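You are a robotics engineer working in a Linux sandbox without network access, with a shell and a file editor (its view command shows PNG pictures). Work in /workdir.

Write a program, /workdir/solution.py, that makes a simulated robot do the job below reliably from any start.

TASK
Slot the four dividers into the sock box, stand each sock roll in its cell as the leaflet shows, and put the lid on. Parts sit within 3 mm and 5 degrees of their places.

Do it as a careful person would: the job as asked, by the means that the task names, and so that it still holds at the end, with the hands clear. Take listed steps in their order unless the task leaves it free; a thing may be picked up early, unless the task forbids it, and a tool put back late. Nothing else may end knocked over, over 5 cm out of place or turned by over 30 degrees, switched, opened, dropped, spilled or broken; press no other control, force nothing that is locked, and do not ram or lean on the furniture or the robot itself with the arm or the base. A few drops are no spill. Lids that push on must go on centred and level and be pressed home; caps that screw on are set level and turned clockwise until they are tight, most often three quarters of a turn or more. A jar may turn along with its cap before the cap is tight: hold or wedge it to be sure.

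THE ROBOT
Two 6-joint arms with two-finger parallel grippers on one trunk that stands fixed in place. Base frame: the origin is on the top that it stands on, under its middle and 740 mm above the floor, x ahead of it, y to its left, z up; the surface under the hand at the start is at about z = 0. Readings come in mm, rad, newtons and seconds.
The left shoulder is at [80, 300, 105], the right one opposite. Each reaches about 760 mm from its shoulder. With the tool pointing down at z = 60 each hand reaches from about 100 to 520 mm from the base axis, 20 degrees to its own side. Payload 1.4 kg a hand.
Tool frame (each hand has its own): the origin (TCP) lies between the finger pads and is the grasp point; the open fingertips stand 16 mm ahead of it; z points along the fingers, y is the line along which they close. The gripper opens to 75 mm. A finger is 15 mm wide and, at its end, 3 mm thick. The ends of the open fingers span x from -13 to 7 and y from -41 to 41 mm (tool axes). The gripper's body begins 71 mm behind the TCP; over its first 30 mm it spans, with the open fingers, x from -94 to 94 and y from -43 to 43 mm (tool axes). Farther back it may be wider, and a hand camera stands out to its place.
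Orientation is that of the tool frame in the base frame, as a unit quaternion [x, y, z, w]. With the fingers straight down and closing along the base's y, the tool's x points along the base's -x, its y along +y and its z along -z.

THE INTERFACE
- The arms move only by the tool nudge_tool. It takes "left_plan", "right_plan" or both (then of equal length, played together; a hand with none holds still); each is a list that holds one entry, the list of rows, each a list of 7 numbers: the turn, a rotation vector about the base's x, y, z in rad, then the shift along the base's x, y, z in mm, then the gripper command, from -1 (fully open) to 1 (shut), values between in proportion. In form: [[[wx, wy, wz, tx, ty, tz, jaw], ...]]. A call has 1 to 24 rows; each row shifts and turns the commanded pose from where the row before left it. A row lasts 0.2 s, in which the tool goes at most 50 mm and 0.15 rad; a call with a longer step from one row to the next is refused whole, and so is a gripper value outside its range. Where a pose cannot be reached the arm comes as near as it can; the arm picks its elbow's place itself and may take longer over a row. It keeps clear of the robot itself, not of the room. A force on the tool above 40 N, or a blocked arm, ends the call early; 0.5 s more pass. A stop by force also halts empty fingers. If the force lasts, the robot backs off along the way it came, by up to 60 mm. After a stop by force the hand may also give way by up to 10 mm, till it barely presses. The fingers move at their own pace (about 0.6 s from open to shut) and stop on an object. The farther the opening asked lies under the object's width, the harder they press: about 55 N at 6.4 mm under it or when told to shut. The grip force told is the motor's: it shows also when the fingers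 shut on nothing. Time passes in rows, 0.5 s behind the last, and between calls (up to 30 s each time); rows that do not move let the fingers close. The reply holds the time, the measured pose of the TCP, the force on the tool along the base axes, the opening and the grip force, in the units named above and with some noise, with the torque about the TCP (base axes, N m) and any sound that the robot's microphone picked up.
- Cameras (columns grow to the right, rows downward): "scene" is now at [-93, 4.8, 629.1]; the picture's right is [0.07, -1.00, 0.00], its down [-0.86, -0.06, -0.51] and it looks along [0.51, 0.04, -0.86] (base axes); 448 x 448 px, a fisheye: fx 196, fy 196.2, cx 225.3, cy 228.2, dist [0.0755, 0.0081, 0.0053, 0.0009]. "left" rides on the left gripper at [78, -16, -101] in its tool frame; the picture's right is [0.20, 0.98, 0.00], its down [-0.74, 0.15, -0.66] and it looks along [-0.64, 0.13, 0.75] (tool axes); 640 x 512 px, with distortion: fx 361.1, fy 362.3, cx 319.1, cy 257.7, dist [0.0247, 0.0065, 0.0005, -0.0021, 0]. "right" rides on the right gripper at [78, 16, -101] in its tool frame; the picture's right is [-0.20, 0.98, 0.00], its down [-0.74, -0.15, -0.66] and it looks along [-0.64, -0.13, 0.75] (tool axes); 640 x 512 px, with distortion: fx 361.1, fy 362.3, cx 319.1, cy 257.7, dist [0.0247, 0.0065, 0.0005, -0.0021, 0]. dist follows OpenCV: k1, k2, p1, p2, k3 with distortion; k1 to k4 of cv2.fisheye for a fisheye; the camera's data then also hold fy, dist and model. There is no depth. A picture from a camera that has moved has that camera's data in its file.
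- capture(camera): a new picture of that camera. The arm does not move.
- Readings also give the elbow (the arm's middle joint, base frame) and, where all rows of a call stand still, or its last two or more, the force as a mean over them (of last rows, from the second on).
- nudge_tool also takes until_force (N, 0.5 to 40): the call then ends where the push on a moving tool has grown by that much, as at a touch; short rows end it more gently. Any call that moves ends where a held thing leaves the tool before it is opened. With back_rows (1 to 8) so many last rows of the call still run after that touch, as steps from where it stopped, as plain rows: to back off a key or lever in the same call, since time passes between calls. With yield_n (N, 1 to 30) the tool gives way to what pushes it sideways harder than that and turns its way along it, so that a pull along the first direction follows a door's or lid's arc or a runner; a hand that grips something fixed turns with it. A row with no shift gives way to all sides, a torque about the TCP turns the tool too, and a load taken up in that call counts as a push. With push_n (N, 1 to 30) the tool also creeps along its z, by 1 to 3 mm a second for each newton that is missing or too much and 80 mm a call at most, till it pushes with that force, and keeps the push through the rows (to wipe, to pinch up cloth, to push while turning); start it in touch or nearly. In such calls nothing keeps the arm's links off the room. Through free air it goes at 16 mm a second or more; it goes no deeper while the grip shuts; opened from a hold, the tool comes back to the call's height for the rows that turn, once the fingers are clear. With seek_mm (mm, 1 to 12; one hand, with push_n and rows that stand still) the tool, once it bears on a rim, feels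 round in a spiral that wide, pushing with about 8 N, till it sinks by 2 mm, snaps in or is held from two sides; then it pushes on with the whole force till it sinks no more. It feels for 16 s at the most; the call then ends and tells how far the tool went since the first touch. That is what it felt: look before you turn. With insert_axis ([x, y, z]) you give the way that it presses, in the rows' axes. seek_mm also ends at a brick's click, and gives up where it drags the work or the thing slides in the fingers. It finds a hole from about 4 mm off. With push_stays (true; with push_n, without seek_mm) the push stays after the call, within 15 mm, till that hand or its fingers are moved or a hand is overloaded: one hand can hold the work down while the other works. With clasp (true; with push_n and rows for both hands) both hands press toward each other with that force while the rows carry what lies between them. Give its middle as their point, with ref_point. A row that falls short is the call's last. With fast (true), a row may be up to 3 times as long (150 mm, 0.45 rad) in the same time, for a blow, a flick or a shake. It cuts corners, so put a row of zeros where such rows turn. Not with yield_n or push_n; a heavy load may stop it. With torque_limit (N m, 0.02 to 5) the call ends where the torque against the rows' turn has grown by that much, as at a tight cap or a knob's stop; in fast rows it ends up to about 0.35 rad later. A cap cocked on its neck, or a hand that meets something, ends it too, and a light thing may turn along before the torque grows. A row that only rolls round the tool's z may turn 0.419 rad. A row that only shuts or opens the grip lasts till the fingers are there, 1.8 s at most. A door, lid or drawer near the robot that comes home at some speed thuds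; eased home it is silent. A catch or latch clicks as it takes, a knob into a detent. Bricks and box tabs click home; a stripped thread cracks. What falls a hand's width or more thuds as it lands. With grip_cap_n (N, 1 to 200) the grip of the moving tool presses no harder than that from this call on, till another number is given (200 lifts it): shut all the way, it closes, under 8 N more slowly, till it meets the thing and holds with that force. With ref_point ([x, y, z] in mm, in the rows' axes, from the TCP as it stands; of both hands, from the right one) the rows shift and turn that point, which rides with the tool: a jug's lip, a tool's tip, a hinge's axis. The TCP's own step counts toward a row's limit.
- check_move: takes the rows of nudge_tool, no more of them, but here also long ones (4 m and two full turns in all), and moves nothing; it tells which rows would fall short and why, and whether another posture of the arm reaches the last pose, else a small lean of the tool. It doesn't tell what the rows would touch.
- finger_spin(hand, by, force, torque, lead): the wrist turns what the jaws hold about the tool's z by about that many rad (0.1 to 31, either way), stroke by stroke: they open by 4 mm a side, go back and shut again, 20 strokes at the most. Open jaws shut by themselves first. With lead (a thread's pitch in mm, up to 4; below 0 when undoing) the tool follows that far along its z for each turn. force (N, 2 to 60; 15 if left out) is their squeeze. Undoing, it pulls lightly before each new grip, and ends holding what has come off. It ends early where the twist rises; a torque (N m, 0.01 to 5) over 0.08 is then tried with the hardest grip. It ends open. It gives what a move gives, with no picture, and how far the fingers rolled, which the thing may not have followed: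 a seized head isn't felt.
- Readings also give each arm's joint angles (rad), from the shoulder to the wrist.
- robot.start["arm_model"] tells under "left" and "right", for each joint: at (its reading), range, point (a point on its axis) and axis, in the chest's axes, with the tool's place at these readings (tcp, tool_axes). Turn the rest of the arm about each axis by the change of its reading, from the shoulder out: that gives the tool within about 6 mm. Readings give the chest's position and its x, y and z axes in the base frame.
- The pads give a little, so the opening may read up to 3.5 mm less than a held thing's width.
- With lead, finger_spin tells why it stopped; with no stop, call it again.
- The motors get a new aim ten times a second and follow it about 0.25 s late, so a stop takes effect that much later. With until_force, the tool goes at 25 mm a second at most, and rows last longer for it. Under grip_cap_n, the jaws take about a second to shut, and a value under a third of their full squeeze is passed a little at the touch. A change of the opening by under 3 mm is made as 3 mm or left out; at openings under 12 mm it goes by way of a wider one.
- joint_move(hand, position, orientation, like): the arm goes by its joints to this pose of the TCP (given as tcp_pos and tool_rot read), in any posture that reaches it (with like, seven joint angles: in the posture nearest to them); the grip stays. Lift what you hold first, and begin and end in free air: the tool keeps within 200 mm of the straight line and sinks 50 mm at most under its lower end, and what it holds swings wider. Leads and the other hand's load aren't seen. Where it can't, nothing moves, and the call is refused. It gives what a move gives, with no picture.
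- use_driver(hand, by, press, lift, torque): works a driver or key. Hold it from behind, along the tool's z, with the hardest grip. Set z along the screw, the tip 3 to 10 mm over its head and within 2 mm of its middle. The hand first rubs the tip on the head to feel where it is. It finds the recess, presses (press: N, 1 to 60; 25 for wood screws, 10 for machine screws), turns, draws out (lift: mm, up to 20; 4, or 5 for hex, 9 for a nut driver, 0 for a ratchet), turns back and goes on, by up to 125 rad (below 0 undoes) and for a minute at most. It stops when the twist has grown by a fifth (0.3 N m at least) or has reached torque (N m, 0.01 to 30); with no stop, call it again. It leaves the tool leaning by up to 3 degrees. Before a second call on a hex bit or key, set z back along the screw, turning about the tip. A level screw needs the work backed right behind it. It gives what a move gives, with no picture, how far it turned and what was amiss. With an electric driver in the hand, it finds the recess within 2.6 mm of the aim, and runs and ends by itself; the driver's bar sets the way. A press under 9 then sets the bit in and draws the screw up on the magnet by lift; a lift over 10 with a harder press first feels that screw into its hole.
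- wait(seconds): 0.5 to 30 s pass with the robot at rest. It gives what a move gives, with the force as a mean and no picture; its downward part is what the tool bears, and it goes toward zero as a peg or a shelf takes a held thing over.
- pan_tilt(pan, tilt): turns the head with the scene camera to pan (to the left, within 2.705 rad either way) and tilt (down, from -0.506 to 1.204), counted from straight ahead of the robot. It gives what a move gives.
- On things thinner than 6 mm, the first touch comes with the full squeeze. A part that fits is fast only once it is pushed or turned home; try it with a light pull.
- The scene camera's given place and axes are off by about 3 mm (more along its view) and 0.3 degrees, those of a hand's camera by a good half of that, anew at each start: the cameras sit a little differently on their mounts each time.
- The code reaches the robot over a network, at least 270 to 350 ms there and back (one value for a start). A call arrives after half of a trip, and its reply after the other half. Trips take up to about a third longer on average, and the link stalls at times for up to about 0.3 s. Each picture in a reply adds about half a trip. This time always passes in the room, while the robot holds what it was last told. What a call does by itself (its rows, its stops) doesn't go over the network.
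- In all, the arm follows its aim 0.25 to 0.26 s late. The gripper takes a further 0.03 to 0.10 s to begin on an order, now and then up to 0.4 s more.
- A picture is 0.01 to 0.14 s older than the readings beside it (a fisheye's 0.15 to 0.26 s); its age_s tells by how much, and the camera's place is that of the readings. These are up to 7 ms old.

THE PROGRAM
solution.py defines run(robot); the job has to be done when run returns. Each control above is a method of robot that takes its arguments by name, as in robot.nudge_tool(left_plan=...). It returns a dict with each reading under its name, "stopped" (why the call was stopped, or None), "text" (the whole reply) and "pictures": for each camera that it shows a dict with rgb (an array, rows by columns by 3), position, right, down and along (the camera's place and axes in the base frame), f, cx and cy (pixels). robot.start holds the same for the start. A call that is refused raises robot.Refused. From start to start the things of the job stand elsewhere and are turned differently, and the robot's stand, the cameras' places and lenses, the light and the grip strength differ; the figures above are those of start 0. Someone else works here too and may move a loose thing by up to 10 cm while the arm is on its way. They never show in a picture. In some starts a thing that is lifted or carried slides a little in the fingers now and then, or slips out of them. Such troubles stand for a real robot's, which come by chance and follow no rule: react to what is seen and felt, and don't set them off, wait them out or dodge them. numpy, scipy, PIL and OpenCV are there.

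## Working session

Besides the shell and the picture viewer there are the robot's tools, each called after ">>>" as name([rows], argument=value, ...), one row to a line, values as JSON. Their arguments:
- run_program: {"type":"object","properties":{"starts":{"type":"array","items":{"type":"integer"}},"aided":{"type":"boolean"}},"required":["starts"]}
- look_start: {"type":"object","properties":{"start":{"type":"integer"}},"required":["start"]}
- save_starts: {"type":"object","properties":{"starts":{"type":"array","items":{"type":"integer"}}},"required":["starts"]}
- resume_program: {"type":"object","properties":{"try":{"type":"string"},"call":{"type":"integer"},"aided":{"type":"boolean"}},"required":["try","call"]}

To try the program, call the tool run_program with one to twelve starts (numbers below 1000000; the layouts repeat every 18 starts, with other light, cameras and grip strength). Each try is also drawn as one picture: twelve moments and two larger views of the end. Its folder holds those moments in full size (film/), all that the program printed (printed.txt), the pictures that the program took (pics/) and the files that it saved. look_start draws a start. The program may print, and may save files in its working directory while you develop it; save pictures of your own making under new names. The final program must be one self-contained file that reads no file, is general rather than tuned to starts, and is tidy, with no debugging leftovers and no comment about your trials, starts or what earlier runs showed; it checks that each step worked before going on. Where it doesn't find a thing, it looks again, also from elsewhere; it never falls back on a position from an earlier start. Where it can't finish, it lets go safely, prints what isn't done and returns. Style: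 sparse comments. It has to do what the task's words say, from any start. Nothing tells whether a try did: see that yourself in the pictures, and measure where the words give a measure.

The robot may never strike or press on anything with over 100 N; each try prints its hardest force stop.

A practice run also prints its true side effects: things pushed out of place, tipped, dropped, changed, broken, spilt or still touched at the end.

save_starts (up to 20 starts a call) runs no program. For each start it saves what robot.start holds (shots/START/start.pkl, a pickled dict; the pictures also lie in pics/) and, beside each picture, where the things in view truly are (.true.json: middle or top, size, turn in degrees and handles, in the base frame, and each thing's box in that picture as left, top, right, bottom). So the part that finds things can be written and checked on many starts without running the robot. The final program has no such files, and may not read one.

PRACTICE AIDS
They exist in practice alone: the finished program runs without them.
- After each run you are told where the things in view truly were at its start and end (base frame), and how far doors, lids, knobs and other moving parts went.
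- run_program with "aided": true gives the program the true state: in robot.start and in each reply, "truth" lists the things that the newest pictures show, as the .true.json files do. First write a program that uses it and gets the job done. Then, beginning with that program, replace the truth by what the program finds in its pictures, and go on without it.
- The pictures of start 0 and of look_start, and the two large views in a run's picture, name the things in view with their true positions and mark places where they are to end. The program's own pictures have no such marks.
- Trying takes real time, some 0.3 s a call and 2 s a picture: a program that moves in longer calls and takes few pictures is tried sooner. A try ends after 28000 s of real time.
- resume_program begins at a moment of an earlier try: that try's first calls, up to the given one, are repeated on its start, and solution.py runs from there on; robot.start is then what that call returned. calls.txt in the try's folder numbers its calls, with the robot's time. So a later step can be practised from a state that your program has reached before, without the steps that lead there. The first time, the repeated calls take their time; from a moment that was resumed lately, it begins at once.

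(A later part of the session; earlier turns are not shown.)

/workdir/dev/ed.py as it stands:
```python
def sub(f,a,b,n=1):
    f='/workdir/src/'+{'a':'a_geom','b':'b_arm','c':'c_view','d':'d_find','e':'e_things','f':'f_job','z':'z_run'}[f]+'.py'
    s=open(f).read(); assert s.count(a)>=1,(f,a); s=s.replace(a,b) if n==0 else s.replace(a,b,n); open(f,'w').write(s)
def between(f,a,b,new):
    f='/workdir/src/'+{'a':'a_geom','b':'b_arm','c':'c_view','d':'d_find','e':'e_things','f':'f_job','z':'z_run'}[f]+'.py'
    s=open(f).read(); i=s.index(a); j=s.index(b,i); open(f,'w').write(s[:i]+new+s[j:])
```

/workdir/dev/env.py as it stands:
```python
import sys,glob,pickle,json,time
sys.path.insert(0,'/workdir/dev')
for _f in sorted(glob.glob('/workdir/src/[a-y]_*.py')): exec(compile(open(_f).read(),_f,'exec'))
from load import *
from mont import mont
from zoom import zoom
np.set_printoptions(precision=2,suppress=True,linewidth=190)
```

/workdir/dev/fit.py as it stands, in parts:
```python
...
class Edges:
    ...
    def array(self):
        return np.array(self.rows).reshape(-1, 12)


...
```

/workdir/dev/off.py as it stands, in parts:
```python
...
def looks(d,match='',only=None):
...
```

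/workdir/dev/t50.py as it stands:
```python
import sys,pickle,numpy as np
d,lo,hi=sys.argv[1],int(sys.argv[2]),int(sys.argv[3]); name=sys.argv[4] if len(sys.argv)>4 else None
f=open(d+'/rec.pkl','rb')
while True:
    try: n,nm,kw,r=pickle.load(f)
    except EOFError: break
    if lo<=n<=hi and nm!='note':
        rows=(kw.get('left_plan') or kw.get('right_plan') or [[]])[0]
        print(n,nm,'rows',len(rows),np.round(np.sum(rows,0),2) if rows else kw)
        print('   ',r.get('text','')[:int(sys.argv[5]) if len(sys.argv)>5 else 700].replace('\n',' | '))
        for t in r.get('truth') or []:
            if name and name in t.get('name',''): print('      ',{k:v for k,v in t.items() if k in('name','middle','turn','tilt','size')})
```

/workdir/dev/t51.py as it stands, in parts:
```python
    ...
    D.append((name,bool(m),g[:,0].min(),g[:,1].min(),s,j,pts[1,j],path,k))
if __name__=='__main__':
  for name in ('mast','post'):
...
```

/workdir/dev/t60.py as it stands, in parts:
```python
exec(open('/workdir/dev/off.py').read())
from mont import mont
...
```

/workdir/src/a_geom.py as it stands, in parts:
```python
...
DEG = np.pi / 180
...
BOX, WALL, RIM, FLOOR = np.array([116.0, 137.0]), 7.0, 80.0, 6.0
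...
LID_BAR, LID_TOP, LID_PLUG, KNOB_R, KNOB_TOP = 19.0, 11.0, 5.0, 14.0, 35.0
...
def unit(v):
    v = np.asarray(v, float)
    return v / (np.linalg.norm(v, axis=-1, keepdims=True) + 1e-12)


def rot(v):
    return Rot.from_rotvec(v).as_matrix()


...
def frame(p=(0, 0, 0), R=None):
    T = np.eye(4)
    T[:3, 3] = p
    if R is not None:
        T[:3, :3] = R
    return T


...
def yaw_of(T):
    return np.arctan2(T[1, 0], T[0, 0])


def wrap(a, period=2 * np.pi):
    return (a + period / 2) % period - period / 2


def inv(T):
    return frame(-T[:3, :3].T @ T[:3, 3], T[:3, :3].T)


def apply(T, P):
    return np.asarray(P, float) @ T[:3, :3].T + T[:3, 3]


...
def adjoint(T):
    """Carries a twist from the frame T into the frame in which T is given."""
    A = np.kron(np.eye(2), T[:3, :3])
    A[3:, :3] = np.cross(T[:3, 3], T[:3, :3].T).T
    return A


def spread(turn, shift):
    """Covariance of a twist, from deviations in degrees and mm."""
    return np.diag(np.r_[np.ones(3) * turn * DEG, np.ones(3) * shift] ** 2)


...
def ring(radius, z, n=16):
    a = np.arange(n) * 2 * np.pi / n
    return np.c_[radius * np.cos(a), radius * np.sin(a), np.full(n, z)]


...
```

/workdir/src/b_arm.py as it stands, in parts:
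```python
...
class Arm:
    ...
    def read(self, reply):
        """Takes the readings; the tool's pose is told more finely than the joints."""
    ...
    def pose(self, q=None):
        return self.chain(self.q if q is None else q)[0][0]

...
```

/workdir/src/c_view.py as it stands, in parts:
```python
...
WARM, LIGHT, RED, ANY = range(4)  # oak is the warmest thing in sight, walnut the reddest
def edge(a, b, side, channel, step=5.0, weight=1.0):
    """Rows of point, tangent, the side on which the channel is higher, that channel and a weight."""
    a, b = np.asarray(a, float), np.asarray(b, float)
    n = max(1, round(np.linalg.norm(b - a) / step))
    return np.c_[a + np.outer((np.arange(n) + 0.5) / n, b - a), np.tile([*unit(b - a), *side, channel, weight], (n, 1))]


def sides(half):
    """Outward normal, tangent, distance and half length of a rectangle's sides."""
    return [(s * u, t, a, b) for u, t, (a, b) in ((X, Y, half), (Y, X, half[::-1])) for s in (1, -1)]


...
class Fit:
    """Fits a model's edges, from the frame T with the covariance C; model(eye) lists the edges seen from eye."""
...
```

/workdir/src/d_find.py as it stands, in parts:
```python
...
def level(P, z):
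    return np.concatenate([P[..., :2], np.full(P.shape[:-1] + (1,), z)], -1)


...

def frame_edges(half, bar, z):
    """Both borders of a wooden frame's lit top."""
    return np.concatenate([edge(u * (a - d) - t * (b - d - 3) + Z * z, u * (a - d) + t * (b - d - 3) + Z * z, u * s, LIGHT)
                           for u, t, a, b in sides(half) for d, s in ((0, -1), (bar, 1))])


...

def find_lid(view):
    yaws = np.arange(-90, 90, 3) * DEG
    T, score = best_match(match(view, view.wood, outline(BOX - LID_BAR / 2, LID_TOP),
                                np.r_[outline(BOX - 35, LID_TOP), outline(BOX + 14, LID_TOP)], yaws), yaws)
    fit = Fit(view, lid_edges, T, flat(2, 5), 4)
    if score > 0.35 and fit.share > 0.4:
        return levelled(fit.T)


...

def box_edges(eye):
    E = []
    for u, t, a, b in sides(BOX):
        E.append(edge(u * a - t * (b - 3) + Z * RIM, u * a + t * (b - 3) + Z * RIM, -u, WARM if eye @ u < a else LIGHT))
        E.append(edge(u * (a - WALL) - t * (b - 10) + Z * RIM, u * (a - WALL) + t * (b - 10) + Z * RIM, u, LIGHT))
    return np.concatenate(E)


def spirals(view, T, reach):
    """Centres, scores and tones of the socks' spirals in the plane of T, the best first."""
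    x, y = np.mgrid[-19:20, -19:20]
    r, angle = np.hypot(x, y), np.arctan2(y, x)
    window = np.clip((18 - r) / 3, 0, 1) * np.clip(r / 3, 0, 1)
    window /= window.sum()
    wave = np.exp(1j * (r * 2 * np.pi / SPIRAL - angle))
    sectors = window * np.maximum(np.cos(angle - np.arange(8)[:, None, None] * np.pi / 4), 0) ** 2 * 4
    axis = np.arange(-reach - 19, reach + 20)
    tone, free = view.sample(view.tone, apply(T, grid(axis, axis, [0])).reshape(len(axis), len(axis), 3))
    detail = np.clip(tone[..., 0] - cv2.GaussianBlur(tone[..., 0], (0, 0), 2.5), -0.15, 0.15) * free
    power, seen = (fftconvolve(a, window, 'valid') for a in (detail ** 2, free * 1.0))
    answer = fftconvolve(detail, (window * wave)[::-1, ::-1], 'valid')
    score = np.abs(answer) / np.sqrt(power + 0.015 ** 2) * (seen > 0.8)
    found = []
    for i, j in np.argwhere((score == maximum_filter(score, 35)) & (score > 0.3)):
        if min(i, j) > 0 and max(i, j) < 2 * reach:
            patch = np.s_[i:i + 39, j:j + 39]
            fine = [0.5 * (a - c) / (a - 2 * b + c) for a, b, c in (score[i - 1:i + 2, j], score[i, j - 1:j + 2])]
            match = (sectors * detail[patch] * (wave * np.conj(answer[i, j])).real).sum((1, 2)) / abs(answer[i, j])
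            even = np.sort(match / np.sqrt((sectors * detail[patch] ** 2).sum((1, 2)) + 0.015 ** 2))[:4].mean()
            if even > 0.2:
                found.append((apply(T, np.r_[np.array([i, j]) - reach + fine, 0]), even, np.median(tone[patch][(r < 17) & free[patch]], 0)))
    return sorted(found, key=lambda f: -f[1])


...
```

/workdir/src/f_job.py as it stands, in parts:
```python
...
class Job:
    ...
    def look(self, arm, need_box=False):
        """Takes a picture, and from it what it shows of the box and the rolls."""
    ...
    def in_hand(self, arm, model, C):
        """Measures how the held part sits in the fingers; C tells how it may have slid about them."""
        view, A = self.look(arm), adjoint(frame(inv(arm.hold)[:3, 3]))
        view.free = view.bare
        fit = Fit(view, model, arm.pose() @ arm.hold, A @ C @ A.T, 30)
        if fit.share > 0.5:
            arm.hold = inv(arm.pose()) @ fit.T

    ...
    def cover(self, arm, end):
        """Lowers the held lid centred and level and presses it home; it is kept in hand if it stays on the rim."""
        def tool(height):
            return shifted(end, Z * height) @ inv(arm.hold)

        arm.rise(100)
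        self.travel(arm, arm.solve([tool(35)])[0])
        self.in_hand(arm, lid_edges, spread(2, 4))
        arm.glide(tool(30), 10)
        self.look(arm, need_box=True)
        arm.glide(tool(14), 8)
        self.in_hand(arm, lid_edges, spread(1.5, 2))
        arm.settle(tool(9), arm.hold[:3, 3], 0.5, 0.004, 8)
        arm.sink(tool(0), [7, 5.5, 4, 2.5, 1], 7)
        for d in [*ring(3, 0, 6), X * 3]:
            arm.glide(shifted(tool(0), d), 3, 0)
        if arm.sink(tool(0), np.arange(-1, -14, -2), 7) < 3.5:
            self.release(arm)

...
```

View /tmp/m.jpg

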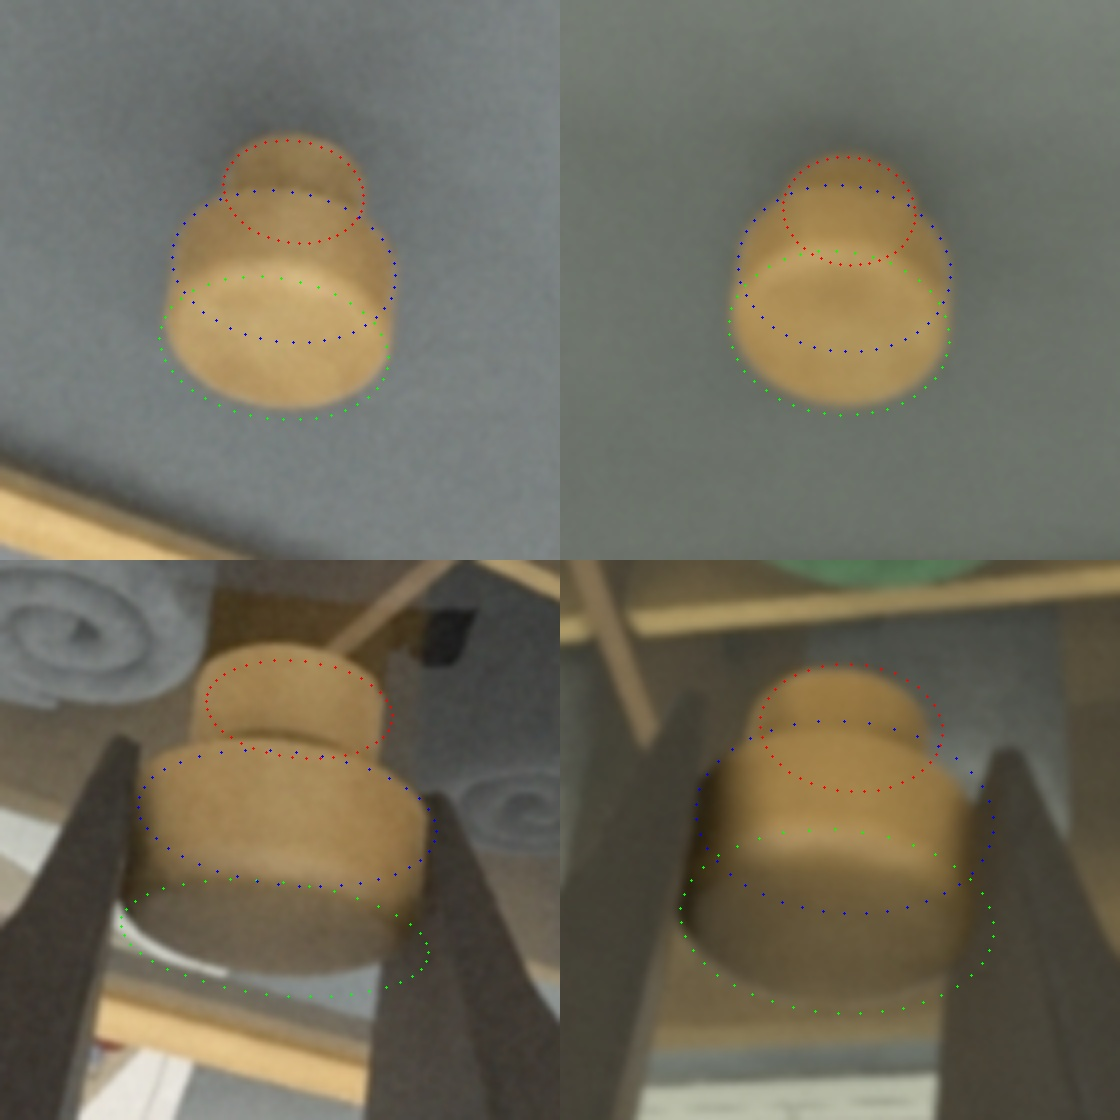

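```bash
cd /workdir && ls -d runs/02[5-9]* runs/03* | tr '\n' ' '; cat > dev/t61.py <<'E'
exec(open('/workdir/dev/off.py').read())
def arc(radius,z,angles,side,channel,weight=1.0):
    P=np.c_[radius*np.cos(angles),radius*np.sin(angles),np.full(len(angles),z)]
    return np.concatenate([edge(a,b,side*unit(a*[1,1,0]),channel,weight=weight) for a,b in zip(P,P[1:])])
def lid2(eye,knob=True):
    E=[]
    for u,t,a,b in sides(BOX):
        E.append(edge(u*a-t*(b-3)+Z*LID_TOP,u*a+t*(b-3)+Z*LID_TOP,-u,WARM if eye@u<a else LIGHT))
        E.append(edge(u*(a-LID_BAR)-t*(b-LID_BAR-3)+Z*LID_TOP,u*(a-LID_BAR)+t*(b-LID_BAR-3)+Z*LID_TOP,u,LIGHT))
    if knob:
        near=np.arctan2(eye[1],eye[0])
        E.append(arc(9,10,near+np.arange(-70,71,10)*DEG,-1,WARM))
        E.append(arc(13.2,34.2,near+np.arange(130,231,10)*DEG,-1,ANY,0.5))
    return np.concatenate(E)
if __name__=='__main__':
  res={}
  for d in sys.argv[1:]:
    try: L=[x for x in looks(d,'cover:')]
    except Exception as e: print(d,'skip',e); continue
    for n,t,job,arm in L[0:7:3]:
        if not job.truth: continue
        v=job.look(arm); v.free=v.bare
        tl=[t for t in job.truth if 'lid' in t['name']][0]; tb=[t for t in job.truth if 'box' in t['name'] and 'lid' not in t['name']][0]
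        true=np.array(tl['centre'])-[*tb['centre'][:2],0]
        A=adjoint(frame(inv(arm.hold)[:3,3])); T0=arm.pose()@arm.hold
        out=[]
        for name,model,C in (('none',None,None),('old',lid_edges,spread(2,4)),('tight',lambda e:lid2(e,False),spread(2,1)),('knob',lid2,spread(2,[1,1,2])),('knob2',lid2,spread(2,[.7,.7,1]))):
            T=T0 if model is None else (f:=Fit(v,model,T0,A@C@A.T,30)).T
            e=apply(T,Z*17.5)-job.box[:3,3]-true
            yaw=wrap(yaw_of(T)-yaw_of(job.box)-(tl['yaw']-tb['yaw'])*DEG,np.pi/2)/DEG
            dz=np.abs(T[2,:2])@BOX
            out.append('%s %5.1f %5.1f %5.1f y%4.1f'%(name,*e,yaw)+('' if model is None else ' %.2f'%f.share)); res.setdefault(name,[]).append(np.r_[e,yaw])
        print(d[-11:],n,' | '.join(out))
  for k,v in res.items(): print(k,np.mean(v,0),np.std(v,0),np.abs(v).max(0))
E
python3 dev/t61.py runs/02[5-9]* runs/030* 2>&1 | cut -c1-200
```

```text
runs/025_start43 runs/025_start45 runs/025_start47 runs/025_start48 runs/025_start49 runs/025_start50 runs/025_start51 runs/025_start52 runs/025_start53 runs/025_start56 runs/025_start57 runs/025_start62 runs/026_start36 runs/027_start51 runs/028_start63 runs/028_start64 runs/030_start34 runs/030_start41 runs/030_start51 runs/030_start52 runs/030_start53 runs/030_start56 025_start43 717 none   0.4   0.4   0.5 y 0.4 | old  -0.7   1.1   0.8 y 0.3 0.83 | tight  -0.2   1.0   0.7 y 0.4 0.83 | knob  -0.6   1.0   0.7 y 0.4 0.83 | knob2  -0.2   0.8   0.6 y 0.6 0.88
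025_start45 752 none  -0.2  -0.0   1.0 y 0.2 | old   0.2   0.3   0.9 y 0.1 0.85 | tight   0.2   0.4   0.9 y 0.0 0.91 | knob   0.6   0.2   0.9 y 0.1 0.87 | knob2   0.5   0.2   0.9 y 0.1 0.86
025_start47 585 none  -0.5  -0.6   0.8 y 0.7 | old  -1.0   0.5   1.3 y 0.1 0.96 | tight  -0.6  -0.0   1.3 y 0.3 0.94 | knob  -0.0  -0.2   1.3 y 0.3 0.88 | knob2  -0.1  -0.2   1.3 y 0.3 0.89
025_start48 757 none  -0.9  -0.4   1.0 y-0.0 | old  -0.4  -0.2   1.0 y-0.4 0.94 | tight  -0.5  -0.3   0.9 y-0.4 0.97 | knob   0.1  -0.3   0.9 y-0.5 0.93 | knob2   0.1  -0.3   1.0 y-0.5 0.93
025_start49 625 none   0.4  -0.6   1.3 y-0.1 | old  -0.1  -0.8   1.2 y-0.3 0.86 | tight  -0.0  -0.6   1.2 y-0.3 0.86 | knob   0.2  -0.7   1.3 y-0.3 0.83 | knob2   0.2  -0.7   1.3 y-0.3 0.84
025_start56 717 none   0.2  -1.0  -0.3 y-0.1 | old  -3.5  -2.0   2.2 y-0.4 0.92 | tight   0.1  -0.7   0.9 y 0.0 0.89 | knob  -0.1  -0.9   1.0 y 0.0 0.82 | knob2   0.0  -0.8   0.9 y 0.0 0.82
025_start56 784 none   0.9   0.1  -0.8 y 0.1 | old  -1.1  -2.2   1.6 y 0.3 0.95 | tight   0.9   0.3   0.5 y 0.2 0.84 | knob   0.4   0.3   0.6 y 0.1 0.81 | knob2   0.6   0.4   0.5 y 0.2 0.78
025_start56 820 none  -0.7  -0.7   0.0 y-0.3 | old  -3.4  -2.4   2.1 y-0.1 0.96 | tight  -0.8  -0.6   0.9 y 0.1 0.98 | knob  -1.0  -0.2   1.0 y-0.0 0.88 | knob2  -0.9  -0.2   0.9 y-0.0 0.88
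025_start57 678 none  -0.1  -0.6   0.1 y-0.1 | old  -0.0  -0.6   1.3 y-0.2 0.90 | tight  -0.1  -0.5   1.2 y-0.2 0.92 | knob   0.1  -0.2   1.3 y-0.3 0.89 | knob2   0.1  -0.2   1.2 y-0.4 0.88
025_start62 633 none   0.3  -0.3   1.1 y 0.4 | old  -0.4  -1.0   1.2 y 0.6 0.88 | tight   0.1  -0.1   1.3 y 0.3 0.81 | knob   0.3  -0.5   1.4 y 0.3 0.79 | knob2   0.4  -0.5   1.4 y 0.3 0.81
runs/026_start36 skip [Errno 2] No such file or directory: 'runs/026_start36/rec.pkl'
runs/027_start51 skip [Errno 2] No such file or directory: 'runs/027_start51/rec.pkl'
runs/028_start63 skip [Errno 2] No such file or directory: 'runs/028_start63/rec.pkl'
runs/028_start64 skip [Errno 2] No such file or directory: 'runs/028_start64/rec.pkl'
030_start34 1249 none  -2.8   9.8   2.6 y-0.7 | old  -1.0  12.3   2.1 y-0.9 0.75 | tight  -2.8  10.0   1.7 y-0.1 0.58 | knob  -3.3  10.0   1.7 y 0.1 0.56 | knob2  -3.2   9.9   1.7 y 0.0 0.54
030_start34 1278 none   1.4  13.6   3.4 y 0.3 | old  -0.2  15.4   3.6 y-0.7 0.77 | tight   1.2  13.8   3.3 y-0.6 0.76 | knob   1.2  13.8   3.3 y-0.6 0.66 | knob2   1.2  13.8   3.3 y-0.7 0.67
030_start34 1306 none  -1.3  15.9   3.4 y 0.9 | old  -3.4  17.5   3.3 y 0.6 0.76 | tight  -1.5  16.3   3.1 y 0.2 0.81 | knob  -1.5  16.3   3.1 y 0.2 0.70 | knob2  -1.4  16.3   3.1 y 0.1 0.71
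030_start41 747 none   0.9  -0.5   0.9 y 0.3 | old   0.4   0.3   1.4 y 0.2 0.92 | tight   0.4  -0.3   1.3 y 0.2 0.93 | knob   0.5  -0.5   1.3 y 0.2 0.91 | knob2   0.5  -0.5   1.3 y 0.2 0.90
030_start51 847 none  -1.4   1.0   1.1 y 0.0 | old  -0.7  -0.1   1.2 y-0.3 0.92 | tight  -0.8  -0.0   1.2 y-0.3 0.92 | knob  -0.4  -0.2   1.2 y-0.2 0.88 | knob2  -0.4  -0.1   1.2 y-0.2 0.88
030_start53 558 none  -0.1  -0.0   1.0 y 0.6 | old  -3.6  -1.4   2.0 y-0.1 0.96 | tight  -0.4  -0.1   1.1 y 0.2 0.96 | knob   0.1  -0.8   1.1 y 0.4 0.91 | knob2   0.1  -0.7   1.1 y 0.4 0.90
030_start53 603 none   1.0   0.6   1.1 y 0.3 | old  -2.2  -1.0   1.9 y-0.7 0.92 | tight   0.7   0.4   1.1 y-0.4 0.94 | knob   0.8  -0.4   1.2 y-0.2 0.90 | knob2   0.9  -0.3   1.2 y-0.3 0.90
030_start53 651 none   0.0   0.2   1.4 y-0.1 | old  -3.4  -1.2   2.1 y-0.7 0.92 | tight  -0.3   0.1   1.2 y-0.3 0.97 | knob  -0.0  -0.7   1.3 y-0.1 0.93 | knob2   0.0  -0.6   1.3 y-0.1 0.93
030_start56 629 none  -1.5  -1.0  -0.8 y-0.2 | old  -4.3  -2.5   2.3 y-0.8 0.93 | tight  -1.2  -0.8   1.0 y-0.5 0.93 | knob   0.2  -1.0   0.8 y-0.2 0.83 | knob2  -0.2  -1.0   1.0 y-0.3 0.81
030_start56 670 none  -1.2   0.3   0.5 y 0.0 | old  -4.5  -1.4   2.1 y 0.0 0.92 | tight  -1.3   0.2   0.9 y 0.3 0.91 | knob  -0.4   0.1   0.7 y 0.5 0.84 | knob2  -0.4   0.1   0.8 y 0.5 0.82
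030_start56 711 none  -0.4   0.0   0.8 y 0.1 | old  -3.8  -1.7   2.3 y-0.4 0.92 | tight  -0.6  -0.1   1.1 y-0.1 0.89 | knob   0.0  -0.3   1.0 y 0.1 0.87 | knob2  -0.0  -0.3   1.0 y 0.0 0.87
none [-0.27  1.72  0.97  0.13] [0.98 4.76 1.1  0.35] [ 2.79 15.91  3.44  0.95]
old [-1.76  1.38  1.78 -0.18] [1.64 5.72 0.72 0.43] [ 4.45 17.46  3.56  0.94]
tight [-0.36  1.83  1.27 -0.04] [0.88 4.83 0.67 0.29] [ 2.83 16.31  3.27  0.62]
knob [-0.13  1.66  1.29  0.  ] [0.91 4.89 0.66 0.3 ] [ 3.28 16.26  3.26  0.61]
knob2 [-0.1   1.67  1.28  0.01] [0.9  4.87 0.68 0.32] [ 3.21 16.27  3.26  0.68]
```

```bash
cd /workdir && cat dev/ed.py && cat > /tmp/e.py <<'E'
import sys; sys.path.insert(0,'/workdir/dev')
from ed import *
between('d','def frame_edges(','def find_lid(','''def frame_edges(eye, bar, z):
    """Both borders of the lit top of a wooden frame as big as the box."""
    return np.concatenate([edge(u * (a - d) - t * (b - d - 3) + Z * z, u * (a - d) + t * (b - d - 3) + Z * z, u * s, channel)
                           for u, t, a, b in sides(BOX) for d, s, channel in ((0, -1, WARM if eye @ u < a else LIGHT), (bar, 1, LIGHT))])


def box_edges(eye):
    return frame_edges(eye, WALL, RIM)


def lid_edges(eye):
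    """The lid's frame has its origin under the plug. Of the knob, its foot shows and the far side of its top."""
    def arc(radius, z, angles, channel, weight):
        P = ring(radius, z, 36)[angles] @ rot(Z * np.arctan2(eye[1], eye[0])).T
        return [edge(a, b, -level(a, 0), channel, weight=weight) for a, b in zip(P, P[1:])]

    return np.concatenate([frame_edges(eye, LID_BAR, LID_TOP), *arc(9, LID_TOP - 1, range(-7, 8), WARM, 1),
                           *arc(KNOB_R - 0.8, KNOB_TOP - 0.8, range(13, 24), ANY, 0.5)])


''')
between('d','def box_edges(eye):\n    E = []','def spirals(','')
sub('f',"self.in_hand(arm, lid_edges, spread(2, 4))","self.in_hand(arm, lid_edges, spread(2, [1, 1, 2]))")
sub('f',"self.in_hand(arm, lid_edges, spread(1.5, 2))","self.in_hand(arm, lid_edges, spread(1.5, 1))")
E
python3 /tmp/e.py; grep -n "def frame_edges" -A26 src/d_find.py; grep -n "def box_edges" src/d_find.py; ls shots | tr '\n' ' '
```

```text
def sub(f,a,b,n=1):
    f='/workdir/src/'+{'a':'a_geom','b':'b_arm','c':'c_view','d':'d_find','e':'e_things','f':'f_job','z':'z_run'}[f]+'.py'
    s=open(f).read(); assert s.count(a)>=1,(f,a); s=s.replace(a,b) if n==0 else s.replace(a,b,n); open(f,'w').write(s)
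def between(f,a,b,new):
    f='/workdir/src/'+{'a':'a_geom','b':'b_arm','c':'c_view','d':'d_find','e':'e_things','f':'f_job','z':'z_run'}[f]+'.py'
    s=open(f).read(); i=s.index(a); j=s.index(b,i); open(f,'w').write(s[:i]+new+s[j:])
66:def frame_edges(eye, bar, z):
67-    """Both borders of the lit top of a wooden frame as big as the box."""
68-    return np.concatenate([edge(u * (a - d) - t * (b - d - 3) + Z * z, u * (a - d) + t * (b - d - 3) + Z * z, u * s, channel)
69-                           for u, t, a, b in sides(BOX) for d, s, channel in ((0, -1, WARM if eye @ u < a else LIGHT), (bar, 1, LIGHT))])
70-
71-
72-def box_edges(eye):
73-    return frame_edges(eye, WALL, RIM)
74-
75-
76-def lid_edges(eye):
77-    """The lid's frame has its origin under the plug. Of the knob, its foot shows and the far side of its top."""
78-    def arc(radius, z, angles, channel, weight):
79-        P = ring(radius, z, 36)[angles] @ rot(Z * np.arctan2(eye[1], eye[0])).T
80-        return [edge(a, b, -level(a, 0), channel, weight=weight) for a, b in zip(P, P[1:])]
81-
82-    return np.concatenate([frame_edges(eye, LID_BAR, LID_TOP), *arc(9, LID_TOP - 1, range(-7, 8), WARM, 1),
83-                           *arc(KNOB_R - 0.8, KNOB_TOP - 0.8, range(13, 24), ANY, 0.5)])
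84-
85-
86-def find_lid(view):
87-    yaws = np.arange(-90, 90, 3) * DEG
88-    T, score = best_match(match(view, view.wood, outline(BOX - LID_BAR / 2, LID_TOP),
89-                                np.r_[outline(BOX - 35, LID_TOP), outline(BOX + 14, LID_TOP)], yaws), yaws)
90-    fit = Fit(view, lid_edges, T, flat(2, 5), 4)
91-    if score > 0.35 and fit.share > 0.4:
92-        return levelled(fit.T)
72:def box_edges(eye):
0 1 10 11 12 13 14 15 16 17 2 3 4 5 6 7 8 9 
```

```bash
cd /workdir && grep -n "TROUBLE\|SEARCH\|CHECKPOINT" runs/030_start34/log.txt | cut -c1-220; echo; grep -n "TROUBLE\|SEARCH\|CHECKPOINT" runs/030_start52/log.txt | cut -c1-220
```

```text
7:CHECKPOINT call 15 step 0 cpu 5
56:CHECKPOINT call 67 step 1 cpu 10
140:CHECKPOINT call 152 step 2 cpu 12
182:CHECKPOINT call 195 step 3 cpu 14
223:CHECKPOINT call 241 step 4 cpu 15
237:SEARCH find_rolls:1394 left [ 0.3 -0.5  2.1  1.4  1.6  0. ] [2.4 0.1 1.8 0.5 2.1 0.6] vias 3 cpu 2.0
239:SEARCH find_rolls:1394 left [2.4 0.1 1.9 0.5 2.1 0.6] [ 1.9 -0.5  2.1  0.9  1.6  0.1] vias 3 cpu 0.2
241:SEARCH find_rolls:1394 left [ 1.9 -0.5  2.1  0.9  1.6  0.1] [-0.1 -0.2  1.8  1.4  1.6  0.1] vias 2 cpu 0.2
278:CHECKPOINT call 345 step 5 cpu 31
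296:TROUBLE 384 Trouble('the grey roll was not found') attempt:1524/assemble:1490
297:SEARCH  right [1.4 0.5 0.9 1.4 2.  1.2] [-2.2  0.2  1.3  0.9  1.6  0. ] vias 4 cpu 3.7
305:SEARCH find_rolls:1394 left [ 2.  -0.4  2.1  1.4  1.6  0. ] [2.4 0.1 1.8 0.5 2.1 0.6] vias 3 cpu 0.2
307:SEARCH find_rolls:1394 left [2.4 0.1 1.9 0.5 2.  0.6] [-0.3  0.4  1.3  1.3  1.6  0. ] vias 4 cpu 5.7
336:TROUBLE 464 Trouble('the grey roll was not found') attempt:1524/assemble:1490
350:SEARCH find_rolls:1394 left [-0.3 -0.6  2.4  0.5  1.6  0.1] [2.5 0.2 1.6 0.9 2.3 1. ] vias 3 cpu 2.0
353:SEARCH find_rolls:1394 left [ 2.3 -0.4  2.2  0.8  2.2  0.8] [ 0.9 -0.1  1.7  1.5  1.6  0.3] vias 4 cpu 0.6
374:TROUBLE 544 Trouble('the grey roll was not found') attempt:1524/assemble:1490
388:SEARCH find_rolls:1394 left [1.2 0.7 0.9 1.4 1.6 0. ] [2.4 0.8 0.8 1.4 2.4 1.4] vias None cpu 18.9
389:TROUBLE 578 Trouble('no free way for the left arm') attempt:1524/assemble:1489/pick_roll:1398/find_rolls:1394/view:1130/travel:1016/travel:445/search:471
399:SEARCH find_rolls:1394 left [1.4 0.1 1.8 0.4 1.6 0.1] [ 2.3 -0.5  2.3  0.6  1.9  0.4] vias 4 cpu 0.9
401:SEARCH find_rolls:1394 left [ 2.3 -0.5  2.3  0.6  1.9  0.4] [ 1.5 -0.1  1.7  1.3  1.2 -0.9] vias 2 cpu 0.3
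426:SEARCH find_rolls:1394 left [0.1 0.3 1.4 1.  1.6 0.1] [ 2.5 -0.2  2.1  0.7  2.1  0.7] vias 3 cpu 3.1
428:SEARCH find_rolls:1394 left [ 2.5 -0.2  2.1  0.7  2.1  0.7] [-2.2  0.2  1.3  0.9  1.6  0. ] vias 4 cpu 7.8
429:SEARCH find_rolls:1394 left [-2.2  0.2  1.3  1.   1.6  0. ] [ 2.2 -0.6  2.3  0.7  2.   0.4] vias 2 cpu 1.9
431:TROUBLE 665 Trouble('the grey roll was not found') attempt:1524/assemble:1490
432:SEARCH  left [ 2.2 -0.6  2.3  0.7  1.9  0.4] [-2.2  0.2  1.3  0.9  1.6  0. ] vias 3 cpu 1.8
441:SEARCH find_rolls:1394 left [1.1 0.3 1.5 0.8 1.8 0.3] [ 2.5 -0.3  2.2  0.7  2.2  0.7] vias 3 cpu 2.5
443:SEARCH find_rolls:1394 left [ 2.5 -0.3  2.2  0.7  2.2  0.7] [ 1.5 -0.4  2.3  0.7  1.  -0.6] vias 2 cpu 0.4
476:SEARCH take:1202/relay:1299/take:1207 right [-2.2  0.2  1.3  0.9  1.6 -0. ] [ 2.4 -0.3  2.2  0.9  2.1  1. ] vias 3 cpu 4.2
481:SEARCH take:1202/relay:1299/carry:1268 right [ 2.3 -0.3  2.   0.9  2.1  0.9] [ 2.3  0.1  1.7  0.7  1.5 -0. ] vias 3 cpu 0.2
488:SEARCH take:1201 right [ 2.3  0.1  1.8  0.5  1.5 -0. ] [-2.2  0.2  1.3  0.9  1.6  0. ] vias 4 cpu 3.0
490:SEARCH take:1207 left [-2.2  0.2  1.3  1.   1.6 -0. ] [2.3 0.1 1.8 0.8 1.8 0.5] vias 4 cpu 7.2
497:SEARCH carry:1268 left [2.3 0.1 1.7 0.8 1.9 0.4] [ 0.4  0.1  1.7  0.8  1.4 -0.3] vias 4 cpu 7.7
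517:CHECKPOINT call 795 step 6 cpu 195
531:CHECKPOINT call 822 step 7 cpu 197
557:CHECKPOINT call 878 step 8 cpu 199
571:CHECKPOINT call 906 step 9 cpu 200
595:CHECKPOINT call 965 step 10 cpu 202
610:CHECKPOINT call 1001 step 11 cpu 204
615:TROUBLE 1007 Trouble('left arm stopped: out of reach') attempt:1524/assemble:1491/take:1210/grasp:1219/follow:366/send:343
620:TROUBLE 1022 Trouble('left arm stopped: out of reach') attempt:1524/assemble:1491/take:1210/grasp:1219/follow:366/send:343
625:TROUBLE 1037 Trouble('left arm stopped: out of reach') attempt:1524/assemble:1491/take:1210/grasp:1219/follow:366/send:343
630:TROUBLE 1052 Trouble('left arm stopped: out of reach') attempt:1524/assemble:1491/take:1210/grasp:1219/follow:366/send:343
651:SEARCH take:1202/relay:1299/take:1207 right [-2.2  0.2  1.3  0.9  1.6  0. ] [1.7 0.6 1.  1.1 1.6 0.1] vias 3 cpu 2.1
663:SEARCH take:1201 right [ 1.4 -0.   1.9  0.9  1.5 -0.1] [-2.2  0.2  1.3  0.9  1.6  0. ] vias 4 cpu 1.7
677:CHECKPOINT call 1119 step 12 cpu 224
691:CHECKPOINT call 1148 step 13 cpu 225
694:CHECKPOINT call 1150 step 14 cpu 225
697:CHECKPOINT call 1152 step 15 cpu 225
700:CHECKPOINT call 1154 step 16 cpu 226
703:CHECKPOINT call 1156 step 17 cpu 226
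706:CHECKPOINT call 1158 step 18 cpu 226
709:CHECKPOINT call 1160 step 19 cpu 226
712:CHECKPOINT call 1162 step 20 cpu 227
715:CHECKPOINT call 1164 step 21 cpu 227
718:CHECKPOINT call 1166 step 22 cpu 227
748:TROUBLE 1198 Trouble('the box lid is not where it was') attempt:1524/assemble:1489/pick_lid:1417/locate:1190
886:TROUBLE 1370 Trouble('left arm stopped: stopped in row 3 (left hand): the held thing left the tool; the commanded pose is now the measured one') attempt:1524/assemble:1494/cover:1464/settle:403/follow:366/send:343
887:TROUBLE 1381 Trouble('box, lid or leaflet not found') attempt:1523/survey:1042
888:TROUBLE 1389 Trouble('box, lid or leaflet not found') attempt:1523/survey:1042
889:TROUBLE 1397 Trouble('box, lid or leaflet not found') attempt:1523/survey:1042
890:TROUBLE 1405 Trouble('box, lid or leaflet not found') attempt:1523/survey:1042
892:CHECKPOINT call 1405 step 99 cpu 240

7:CHECKPOINT call 15 step 0 cpu 5
56:CHECKPOINT call 71 step 1 cpu 10
102:CHECKPOINT call 122 step 2 cpu 11
143:CHECKPOINT call 170 step 3 cpu 13
184:CHECKPOINT call 213 step 4 cpu 15
219:CHECKPOINT call 284 step 5 cpu 19
239:SEARCH take:1202/relay:1298/calibrate:1140 right [-2.2  0.2  1.3  1.   1.6  0. ] [1.1 0.3 1.1 1.4 1.6 0.1] vias 4 cpu 2.6
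244:SEARCH take:1202/relay:1299/take:1207 right [1.4 0.5 1.  1.4 2.  1.2] [ 2.4 -0.5  2.3  0.7  2.1  0.7] vias 3 cpu 1.2
251:SEARCH take:1202/relay:1299/carry:1268 right [ 2.4 -0.2  1.9  1.1  2.2  1.3] [ 2.2 -0.   1.8  0.6  1.8  0.3] vias 2 cpu 0.0
258:SEARCH take:1201 right [2.2 0.  2.  0.4 1.8 0.3] [-2.2  0.2  1.3  0.9  1.6  0. ] vias 3 cpu 6.5
260:SEARCH take:1207 left [-2.2  0.2  1.3  1.   1.6 -0. ] [ 2.3 -0.1  1.9  0.9  1.8  0.5] vias 3 cpu 5.4
261:TROUBLE 330 Trouble('left arm stopped: out of reach') attempt:1524/assemble:1491/take:1207/hover:1196/travel:1016/travel:445/follow:366/send:343
263:SEARCH take:1207 left [-2.2  0.2  1.3  1.   1.5 -0. ] [ 2.3 -0.2  2.   0.8  1.8  0.5] vias 5 cpu 3.8
264:TROUBLE 339 Trouble('left arm stopped: out of reach') attempt:1524/assemble:1491/take:1207/hover:1196/travel:1016/travel:445/follow:366/send:343
265:SEARCH  left [ 2.1 -0.4  2.1  1.   1.5  0.2] [-2.2  0.2  1.3  0.9  1.6  0. ] vias 2 cpu 0.3
266:TROUBLE 342 Trouble('left arm stopped: out of reach') attempt:1523/survey:1022/park:1012/travel:445/follow:366/send:343
267:TROUBLE 345 Trouble('left arm stopped: out of reach') attempt:1523/survey:1022/park:1012/travel:445/follow:366/send:343
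268:TROUBLE 348 Trouble('left arm stopped: out of reach') attempt:1523/survey:1022/park:1012/travel:445/follow:366/send:343
269:TROUBLE 351 Trouble('left arm stopped: out of reach') attempt:1523/survey:1022/park:1012/travel:445/follow:366/send:343
271:CHECKPOINT call 351 step 99 cpu 55
```

```bash
cd /workdir && sed -n 219,272p runs/030_start52/log.txt | grep -v "glide\|sink" | cut -c1-200; python3 dev/t50.py runs/030_start52 329 331 grey 900 | cut -c1-900; python3 dev/t50.py runs/030_start34 1006 1007 xx 900 | cut -c1-900; ls runs/030_start52 runs/030_start52/film
```

```text
CHECKPOINT call 284 step 5 cpu 19
     choose left grey roll [-62.3 -71.9   0. ] none
     choose left grey roll [-96. -88.   0.] cost 79 [ 4.8 -1.3 51.1] (yaw 165 lean 45) (yaw -45 lean 45) t 0.5
     choose left grey roll [-62.3 -71.9   0. ] none
     choose right grey roll [-62.3 -71.9   0. ] cost 32 [ 1.7  1.  54. ] (yaw -150 lean 0) (yaw 180 lean 0) t 0.3
     choose left grey roll [-144.  -64.    0.] cost 63 [-3.5  3.5 51.1] (yaw -45 lean 45) (yaw -45 lean 45) t 0.5
     choose left grey roll [-62.3 -71.9   0. ] none
     choose right grey roll [-62.3 -71.9   0. ] cost 31 [ 1.7  1.  54. ] (yaw -150 lean 0) (yaw 165 lean 0) t 0.2
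     choose left grey roll [-120.    8.    0.] cost 62 [-4.1  2.4 51.5] (yaw -30 lean 40) (yaw -45 lean 40) t 0.4
     choose left grey roll [-62.3 -71.9   0. ] none
     choose right grey roll [-62.3 -71.9   0. ] cost 50 [-1.3 -4.9 50.7] (yaw 75 lean 50) (yaw 45 lean 50) t 0.4
     choose left grey roll [-144.   32.    0.] cost 34 [ 1.   3.8 52.7] (yaw -105 lean 25) (yaw -45 lean 25) t 0.4
     choose left grey roll [-62.3 -71.9   0. ] none
     choose right grey roll [-62.3 -71.9   0. ] cost 40 [-1.2 -4.6 51.5] (yaw 75 lean 40) (yaw 60 lean 40) t 0.4
     choose left grey roll [-96. -64.   0.] cost 142 [-4.5  2.6 50.2] (yaw -30 lean 55) (yaw -0 lean 55) t 0.3
     choose left grey roll [-62.3 -71.9   0. ] none
     choose right grey roll [-62.3 -71.9   0. ] cost 38 [-1.2 -4.4 51.9] (yaw 75 lean 35) (yaw 60 lean 35) t 0.3
     choose left grey roll [-96.  80.   0.] cost 37 [-1.1  4.1 52.3] (yaw -75 lean 30) (yaw -45 lean 30) t 0.4
     choose left grey roll [-62.3 -71.9   0. ] none
     choose right grey roll [-62.3 -71.9   0. ] cost 56 [-1.3 -4.8 51.1] (yaw 75 lean 45) (yaw -165 lean 45) t 0.4
SEARCH take:1202/relay:1298/calibrate:1140 right [-2.2  0.2  1.3  1.   1.6  0. ] [1.1 0.3 1.1 1.4 1.6 0.1] vias 4 cpu 2.6
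289 right take:1202/relay:1298/calibrate:1140 box ok hits 285 share 0.93 strain  7.3 moved [ 13.9 -13.3  -6.5] tcp [257.3  20.9 198.7] w 74.9 rolls 8
291 right take:1202/relay:1298/calibrate:1140 box ok hits 296 share 0.94 strain  8.4 moved [-5.8  3.   3.6] tcp [324.8   2.1 199.1] w 74.9 rolls 8
293 right take:1202/relay:1298/calibrate:1140 box ok hits 313 share 0.94 strain  2.8 moved [ 3.6 -1.2 -1.2] tcp [197.4  95.3 187. ] w 74.9 rolls 8
     choose right grey roll [-62.3 -71.9   0. ] cost 37 [-0.  -4.7 51.5] (yaw 90 lean 40) (yaw 105 lean 40) t 0.4
SEARCH take:1202/relay:1299/take:1207 right [1.4 0.5 1.  1.4 2.  1.2] [ 2.4 -0.5  2.3  0.7  2.1  0.7] vias 3 cpu 1.2
296 right take:1202/relay:1299/take:1208 box -- hits  38 share 0.42 strain  4.5 moved [-0.6 -0.1  0.2] tcp [ -64.1 -101.6  113.8] w 74.9 rolls 8
     choose right grey roll [-64.6 -44.7   0. ] cost 42 [-2.4 -4.1 51.5] (yaw 60 lean 40) (yaw 105 lean 40) t 0.4
298 right take:1202/relay:1299/take:1208 box -- hits  39 share 0.39 strain  3.5 moved [-0. -0.  0.] tcp [-80.3 -71.3 110.4] w 74.9 rolls 8
     settle take:1202/relay:1299/take:1210/grasp:1218 calls 2 from [ 0.1 -0.2  0.  -1.   0.2 -1.7] to [-0.4 -0.4  0.3  0.2  0.4 -0.4] F [ 3.2 -2.8 -2.1]
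     settle take:1202/relay:1299/take:1210/grasp:1220 calls 1 from [-0.1 -0.2  0.1 -0.7  1.  -0.1] to [ 0.1 -0.2 -0.2  0.3 -0.2 -0.6] F [ 2.5 -1.1 -1.7]
SEARCH take:1202/relay:1299/carry:1268 right [ 2.4 -0.2  1.9  1.1  2.2  1.3] [ 2.2 -0.   1.8  0.6  1.8  0.3] vias 2 cpu 0.0
310 right take:1202/relay:1299/carry:1269 box -- hits   0 share 0.00 strain  0.0 moved [-0. -0.  0.] tcp [-143.6   27.1  144.2] w 46.2 rolls 8
     settle take:1202/relay:1299/carry:1273 calls 8 from [ 0.1  0.2  0.3 -0.4 -1.4 -1.6] to [ 0.1  0.4  0.2  1.7 -1.1  0.5] F [-1.   2.5 -1.4]
SEARCH take:1201 right [2.2 0.  2.  0.4 1.8 0.3] [-2.2  0.2  1.3  0.9  1.6  0. ] vias 3 cpu 6.5
     choose left grey roll [-145.4   33.     0. ] cost 33 [ 3.4  2.  52.7] (yaw -105 lean 25) (yaw -45 lean 25) t 7.2
SEARCH take:1207 left [-2.2  0.2  1.3  1.   1.6 -0. ] [ 2.3 -0.1  1.9  0.9  1.8  0.5] vias 3 cpu 5.4
TROUBLE 330 Trouble('left arm stopped: out of reach') attempt:1524/assemble:1491/take:1207/hover:1196/travel:1016/travel:445/follow:366/send:343
     choose left grey roll [-145.4   33.     0. ] cost 37 [ 3.7  2.1 52.3] (yaw -105 lean 30) (yaw -45 lean 30) t 0.4
SEARCH take:1207 left [-2.2  0.2  1.3  1.   1.5 -0. ] [ 2.3 -0.2  2.   0.8  1.8  0.5] vias 5 cpu 3.8
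TROUBLE 339 Trouble('left arm stopped: out of reach') attempt:1524/assemble:1491/take:1207/hover:1196/travel:1016/travel:445/follow:366/send:343
SEARCH  left [ 2.1 -0.4  2.1  1.   1.5  0.2] [-2.2  0.2  1.3  0.9  1.6  0. ] vias 2 cpu 0.3
TROUBLE 342 Trouble('left arm stopped: out of reach') attempt:1523/survey:1022/park:1012/travel:445/follow:366/send:343
TROUBLE 345 Trouble('left arm stopped: out of reach') attempt:1523/survey:1022/park:1012/travel:445/follow:366/send:343
TROUBLE 348 Trouble('left arm stopped: out of reach') attempt:1523/survey:1022/park:1012/travel:445/follow:366/send:343
TROUBLE 351 Trouble('left arm stopped: out of reach') attempt:1523/survey:1022/park:1012/travel:445/follow:366/send:343
GIVEN UP
CHECKPOINT call 351 step 99 cpu 55
329 nudge_tool rows 24 [ 0.00e+00  6.00e-02 -2.18e+00  5.73e+02 -3.79e+02 -2.56e+01 -2.40e+01]
    t: 683.0 | left_tcp_pos: [385.1, 273.9, 208.2] | left_tool_rot: [0.019, 0.943, 0.025, 0.332] | left_wrist_force: [3.9, -0.3, 3.3] | left_wrist_torque: [0.01, -0.03, -0.08] | left_width: 74.9 | left_grip_force: 0.0 | left_joint angles: [0.133, -0.204, 0.0, 1.778, 0.897, 1.688, 0.051] | left_elbow: [26.9, 304.1, 364.2] | right_tcp_pos: [-188.2, -652.9, 231.6] | right_tool_rot: [0.831, 0.434, -0.307, 0.161] | right_wrist_force: [1.1, 2.9, -2.2] | right_wrist_torque: [0.08, -0.03, -0.07] | right_width: 57.1 | right_grip_force: 0.0 | right_joint angles: [-2.185, 0.185, 0.0, 1.311, 0.937, 1.566, -0.005] | right_elbow: [20.1, -356.0, 365.1] | left joints allow a turn about the tool's z of: [2.269, -2.094] | chest position: [0.2, 0.1, 105.1] | chest axes: [[1.0, 0.0, 0.0], [0.0, 1.0, 0.0], [0.0, 0.0, 1.0]] | head pan, tilt: [0.298, 1.0]
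       {'name': 'grey sock roll', 'size': [48.0, 48.0, 64.0], 'tilt': 0}
330 nudge_tool rows 24 [ 9.000e-02  3.000e-01 -2.030e+00 -5.582e+02 -1.780e+02 -1.380e+01
 -2.400e+01]
    t: 687.5 | left_tcp_pos: [43.8, 45.8, 165.1] | left_tool_rot: [0.667, 0.664, -0.183, 0.283] | left_wrist_force: [5.0, -2.3, 5.2] | left_wrist_torque: [0.01, 0.58, 0.07] | left_width: 74.6 | left_grip_force: 0.0 | left_joint angles: [1.785, -0.485, 0.0, 2.131, 0.855, 1.834, 0.12] | left_elbow: [82.1, 401.0, 337.9] | left hand out of reach, approached as far as the arm can: row 18 (row 18: the arm would meet the robot's body; short by 21.0 mm and 0.087 rad) | right_tcp_pos: [-188.3, -653.0, 231.6] | right_tool_rot: [0.831, 0.434, -0.307, 0.161] | right_wrist_force: [1.6, 1.7, -0.7] | right_wrist_torque: [0.1, 0.0, -0.07] | right_width: 57.1 | right_grip_force: 0.0 | right_joint angles: [-2.185, 0.185, 0.0, 1.311, 0.937, 1.566, -0.005] | right_elbow: [20.2, -356.1, 364.0] | left joints allow a turn about the tool's z of: [0.0, -2.094] | chest position: [0.2, 0.1, 105.1] | chest axes: [[
       {'name': 'grey sock roll', 'size': [48.0, 48.0, 64.0], 'tilt': 0}
331 wait rows 0 {'seconds': 1}
    t: 689.4 | left_tcp_pos: [43.9, 45.8, 165.2] | left_tool_rot: [0.667, 0.664, -0.183, 0.283] | left_wrist_force: [5.7, -1.1, 4.4] | left_mean force: [5.52, -1.9, 4.35] | left_wrist_torque: [-0.01, 0.6, 0.07] | left_width: 74.6 | left_grip_force: 0.1 | left_joint angles: [1.785, -0.485, 0.0, 2.131, 0.855, 1.836, 0.122] | left_elbow: [82.1, 401.0, 337.9] | right_tcp_pos: [-188.4, -653.0, 231.6] | right_tool_rot: [0.831, 0.434, -0.307, 0.161] | right_wrist_force: [1.5, 1.7, -0.4] | right_mean force: [1.86, 1.87, -1.15] | right_wrist_torque: [0.09, -0.04, -0.06] | right_width: 57.1 | right_grip_force: 0.1 | right_joint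 angles: [-2.185, 0.185, 0.0, 1.311, 0.937, 1.566, -0.005] | right_elbow: [20.2, -356.1, 364.0] | chest position: [0.2, 0.1, 105.1] | chest axes: [[1.0, 0.0, 0.0], [0.0, 1.0, 0.0], [0.0, 0.0, 1.0]] | head pan, tilt: [0.298, 1.0]
       {'name': 'grey sock roll', 'size': [48.0, 48.0, 64.0], 'tilt': 0}
1006 nudge_tool rows 6 [ 0.00e+00 -0.00e+00 -1.00e-02  6.10e+00 -2.52e+01 -3.11e+01 -3.92e+00]
    t: 2260.4 | left_tcp_pos: [27.3, 174.7, 86.1] | left_tool_rot: [0.591, 0.796, -0.079, 0.108] | left_wrist_force: [-1.9, 0.7, 3.0] | left_wrist_torque: [0.06, -0.07, 0.07] | left_width: 61.6 | left_grip_force: 0.0 | left_joint angles: [1.834, -0.651, 0.0, 2.402, 1.162, 1.712, 0.541] | left_elbow: [96.0, 434.9, 315.0] | right_tcp_pos: [-187.0, -653.0, 228.9] | right_tool_rot: [0.834, 0.433, -0.304, 0.161] | right_wrist_force: [-0.5, 0.2, 0.3] | right_wrist_torque: [-0.02, 0.0, -0.03] | right_width: 57.0 | right_grip_force: 0.1 | right_joint angles: [-2.183, 0.187, 0.0, 1.316, 0.937, 1.566, 0.002] | right_elbow: [20.0, -355.9, 364.0] | left joints allow a turn about the tool's z of: [0.349, -1.047] | chest position: [0.1, -0.3, 104.9] | chest axes: [[1.0, 0.0, 0.0], [0.0, 1.0, 0.0], [0.0, 0.0, 1.0]] | head pan, tilt: [-0.002, 1.101]
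1007 nudge_tool rows 6 [-1.00e-02 -1.00e-02  2.00e-02  1.10e+00 -8.00e-01 -2.99e+01 -3.92e+00]
    t: 2261.7 | left_tcp_pos: [27.9, 175.6, 71.5] | left_tool_rot: [0.59, 0.796, -0.077, 0.112] | left_wrist_force: [0.3, -1.6, 2.9] | left_wrist_torque: [0.12, 0.05, -0.07] | left_width: 61.6 | left_grip_force: 0.1 | left_joint angles: [1.845, -0.658, 0.0, 2.461, 1.112, 1.724, 0.55] | left_elbow: [98.0, 436.0, 314.0] | left hand out of reach, approached as far as the arm can: row 2 (row 2: the arm would meet the robot's body; short by 5.0 mm and 0.0 rad) | right_tcp_pos: [-187.0, -653.0, 228.9] | right_tool_rot: [0.834, 0.433, -0.304, 0.161] | right_wrist_force: [-0.2, -0.3, 0.3] | right_wrist_torque: [0.01, 0.01, -0.01] | right_width: 57.0 | right_grip_force: 0.2 | right_joint angles: [-2.183, 0.187, 0.0, 1.316, 0.937, 1.566, 0.002] | right_elbow: [20.0, -355.9, 364.0] | left joints allow a turn about the tool's z of: [0.349, 0.0] | chest position: [0.1, -0.3, 104.9] | chest axes: [[1.
runs/030_start52:
calls.txt
cp_015.pkl
cp_071.pkl
cp_122.pkl
cp_170.pkl
cp_213.pkl
cp_284.pkl
cp_351.pkl
dbg
film
film.png
log.txt
pics
printed.txt
rec.pkl
solution.py

runs/030_start52/film:
00_0s.png
01_38s.png
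02_60s.png
03_98s.png
04_139s.png
05_178s.png
06_251s.png
07_317s.png
08_442s.png
09_613s.png
10_683s.png
11_747s.png
```

>>> look_start(start=16)

```text
t: 0.0
left_tcp_pos: [194.4, 521.0, 137.3]
left_tool_rot: [-0.005, 1.0, -0.001, -0.006]
left_wrist_force: [0.5, 1.3, 0.5]
left_wrist_torque: [0.0, 0.01, 0.0]
left_width: 74.9
left_grip_force: 0.0
left_joint angles: [-0.888, 0.056, 0.0, 1.723, 1.374, 1.578, -0.878]
left_elbow: [82.1, 327.0, 369.0]
right_tcp_pos: [308.2, -296.4, 180.9]
right_tool_rot: [0.003, 0.968, 0.005, 0.25]
right_wrist_force: [0.5, 0.4, 0.9]
right_wrist_torque: [0.0, 0.0, -0.02]
right_width: 74.9
right_grip_force: 0.0
right_joint angles: [0.009, -0.367, 0.0, 1.934, 1.068, 1.567, 0.016]
right_elbow: [-14.0, -301.2, 352.1]
chest position: [-0.0, -0.0, 105.0]
chest axes: [[1.0, 0.0, 0.0], [0.0, 1.0, 0.0], [0.0, 0.0, 1.0]]
head pan, tilt: [-0.04, 0.894]
pictures: runs/031_start16/pics/000_scene.png, runs/031_start16/pics/000_right.png, runs/031_start16/pics/000_left.png
```

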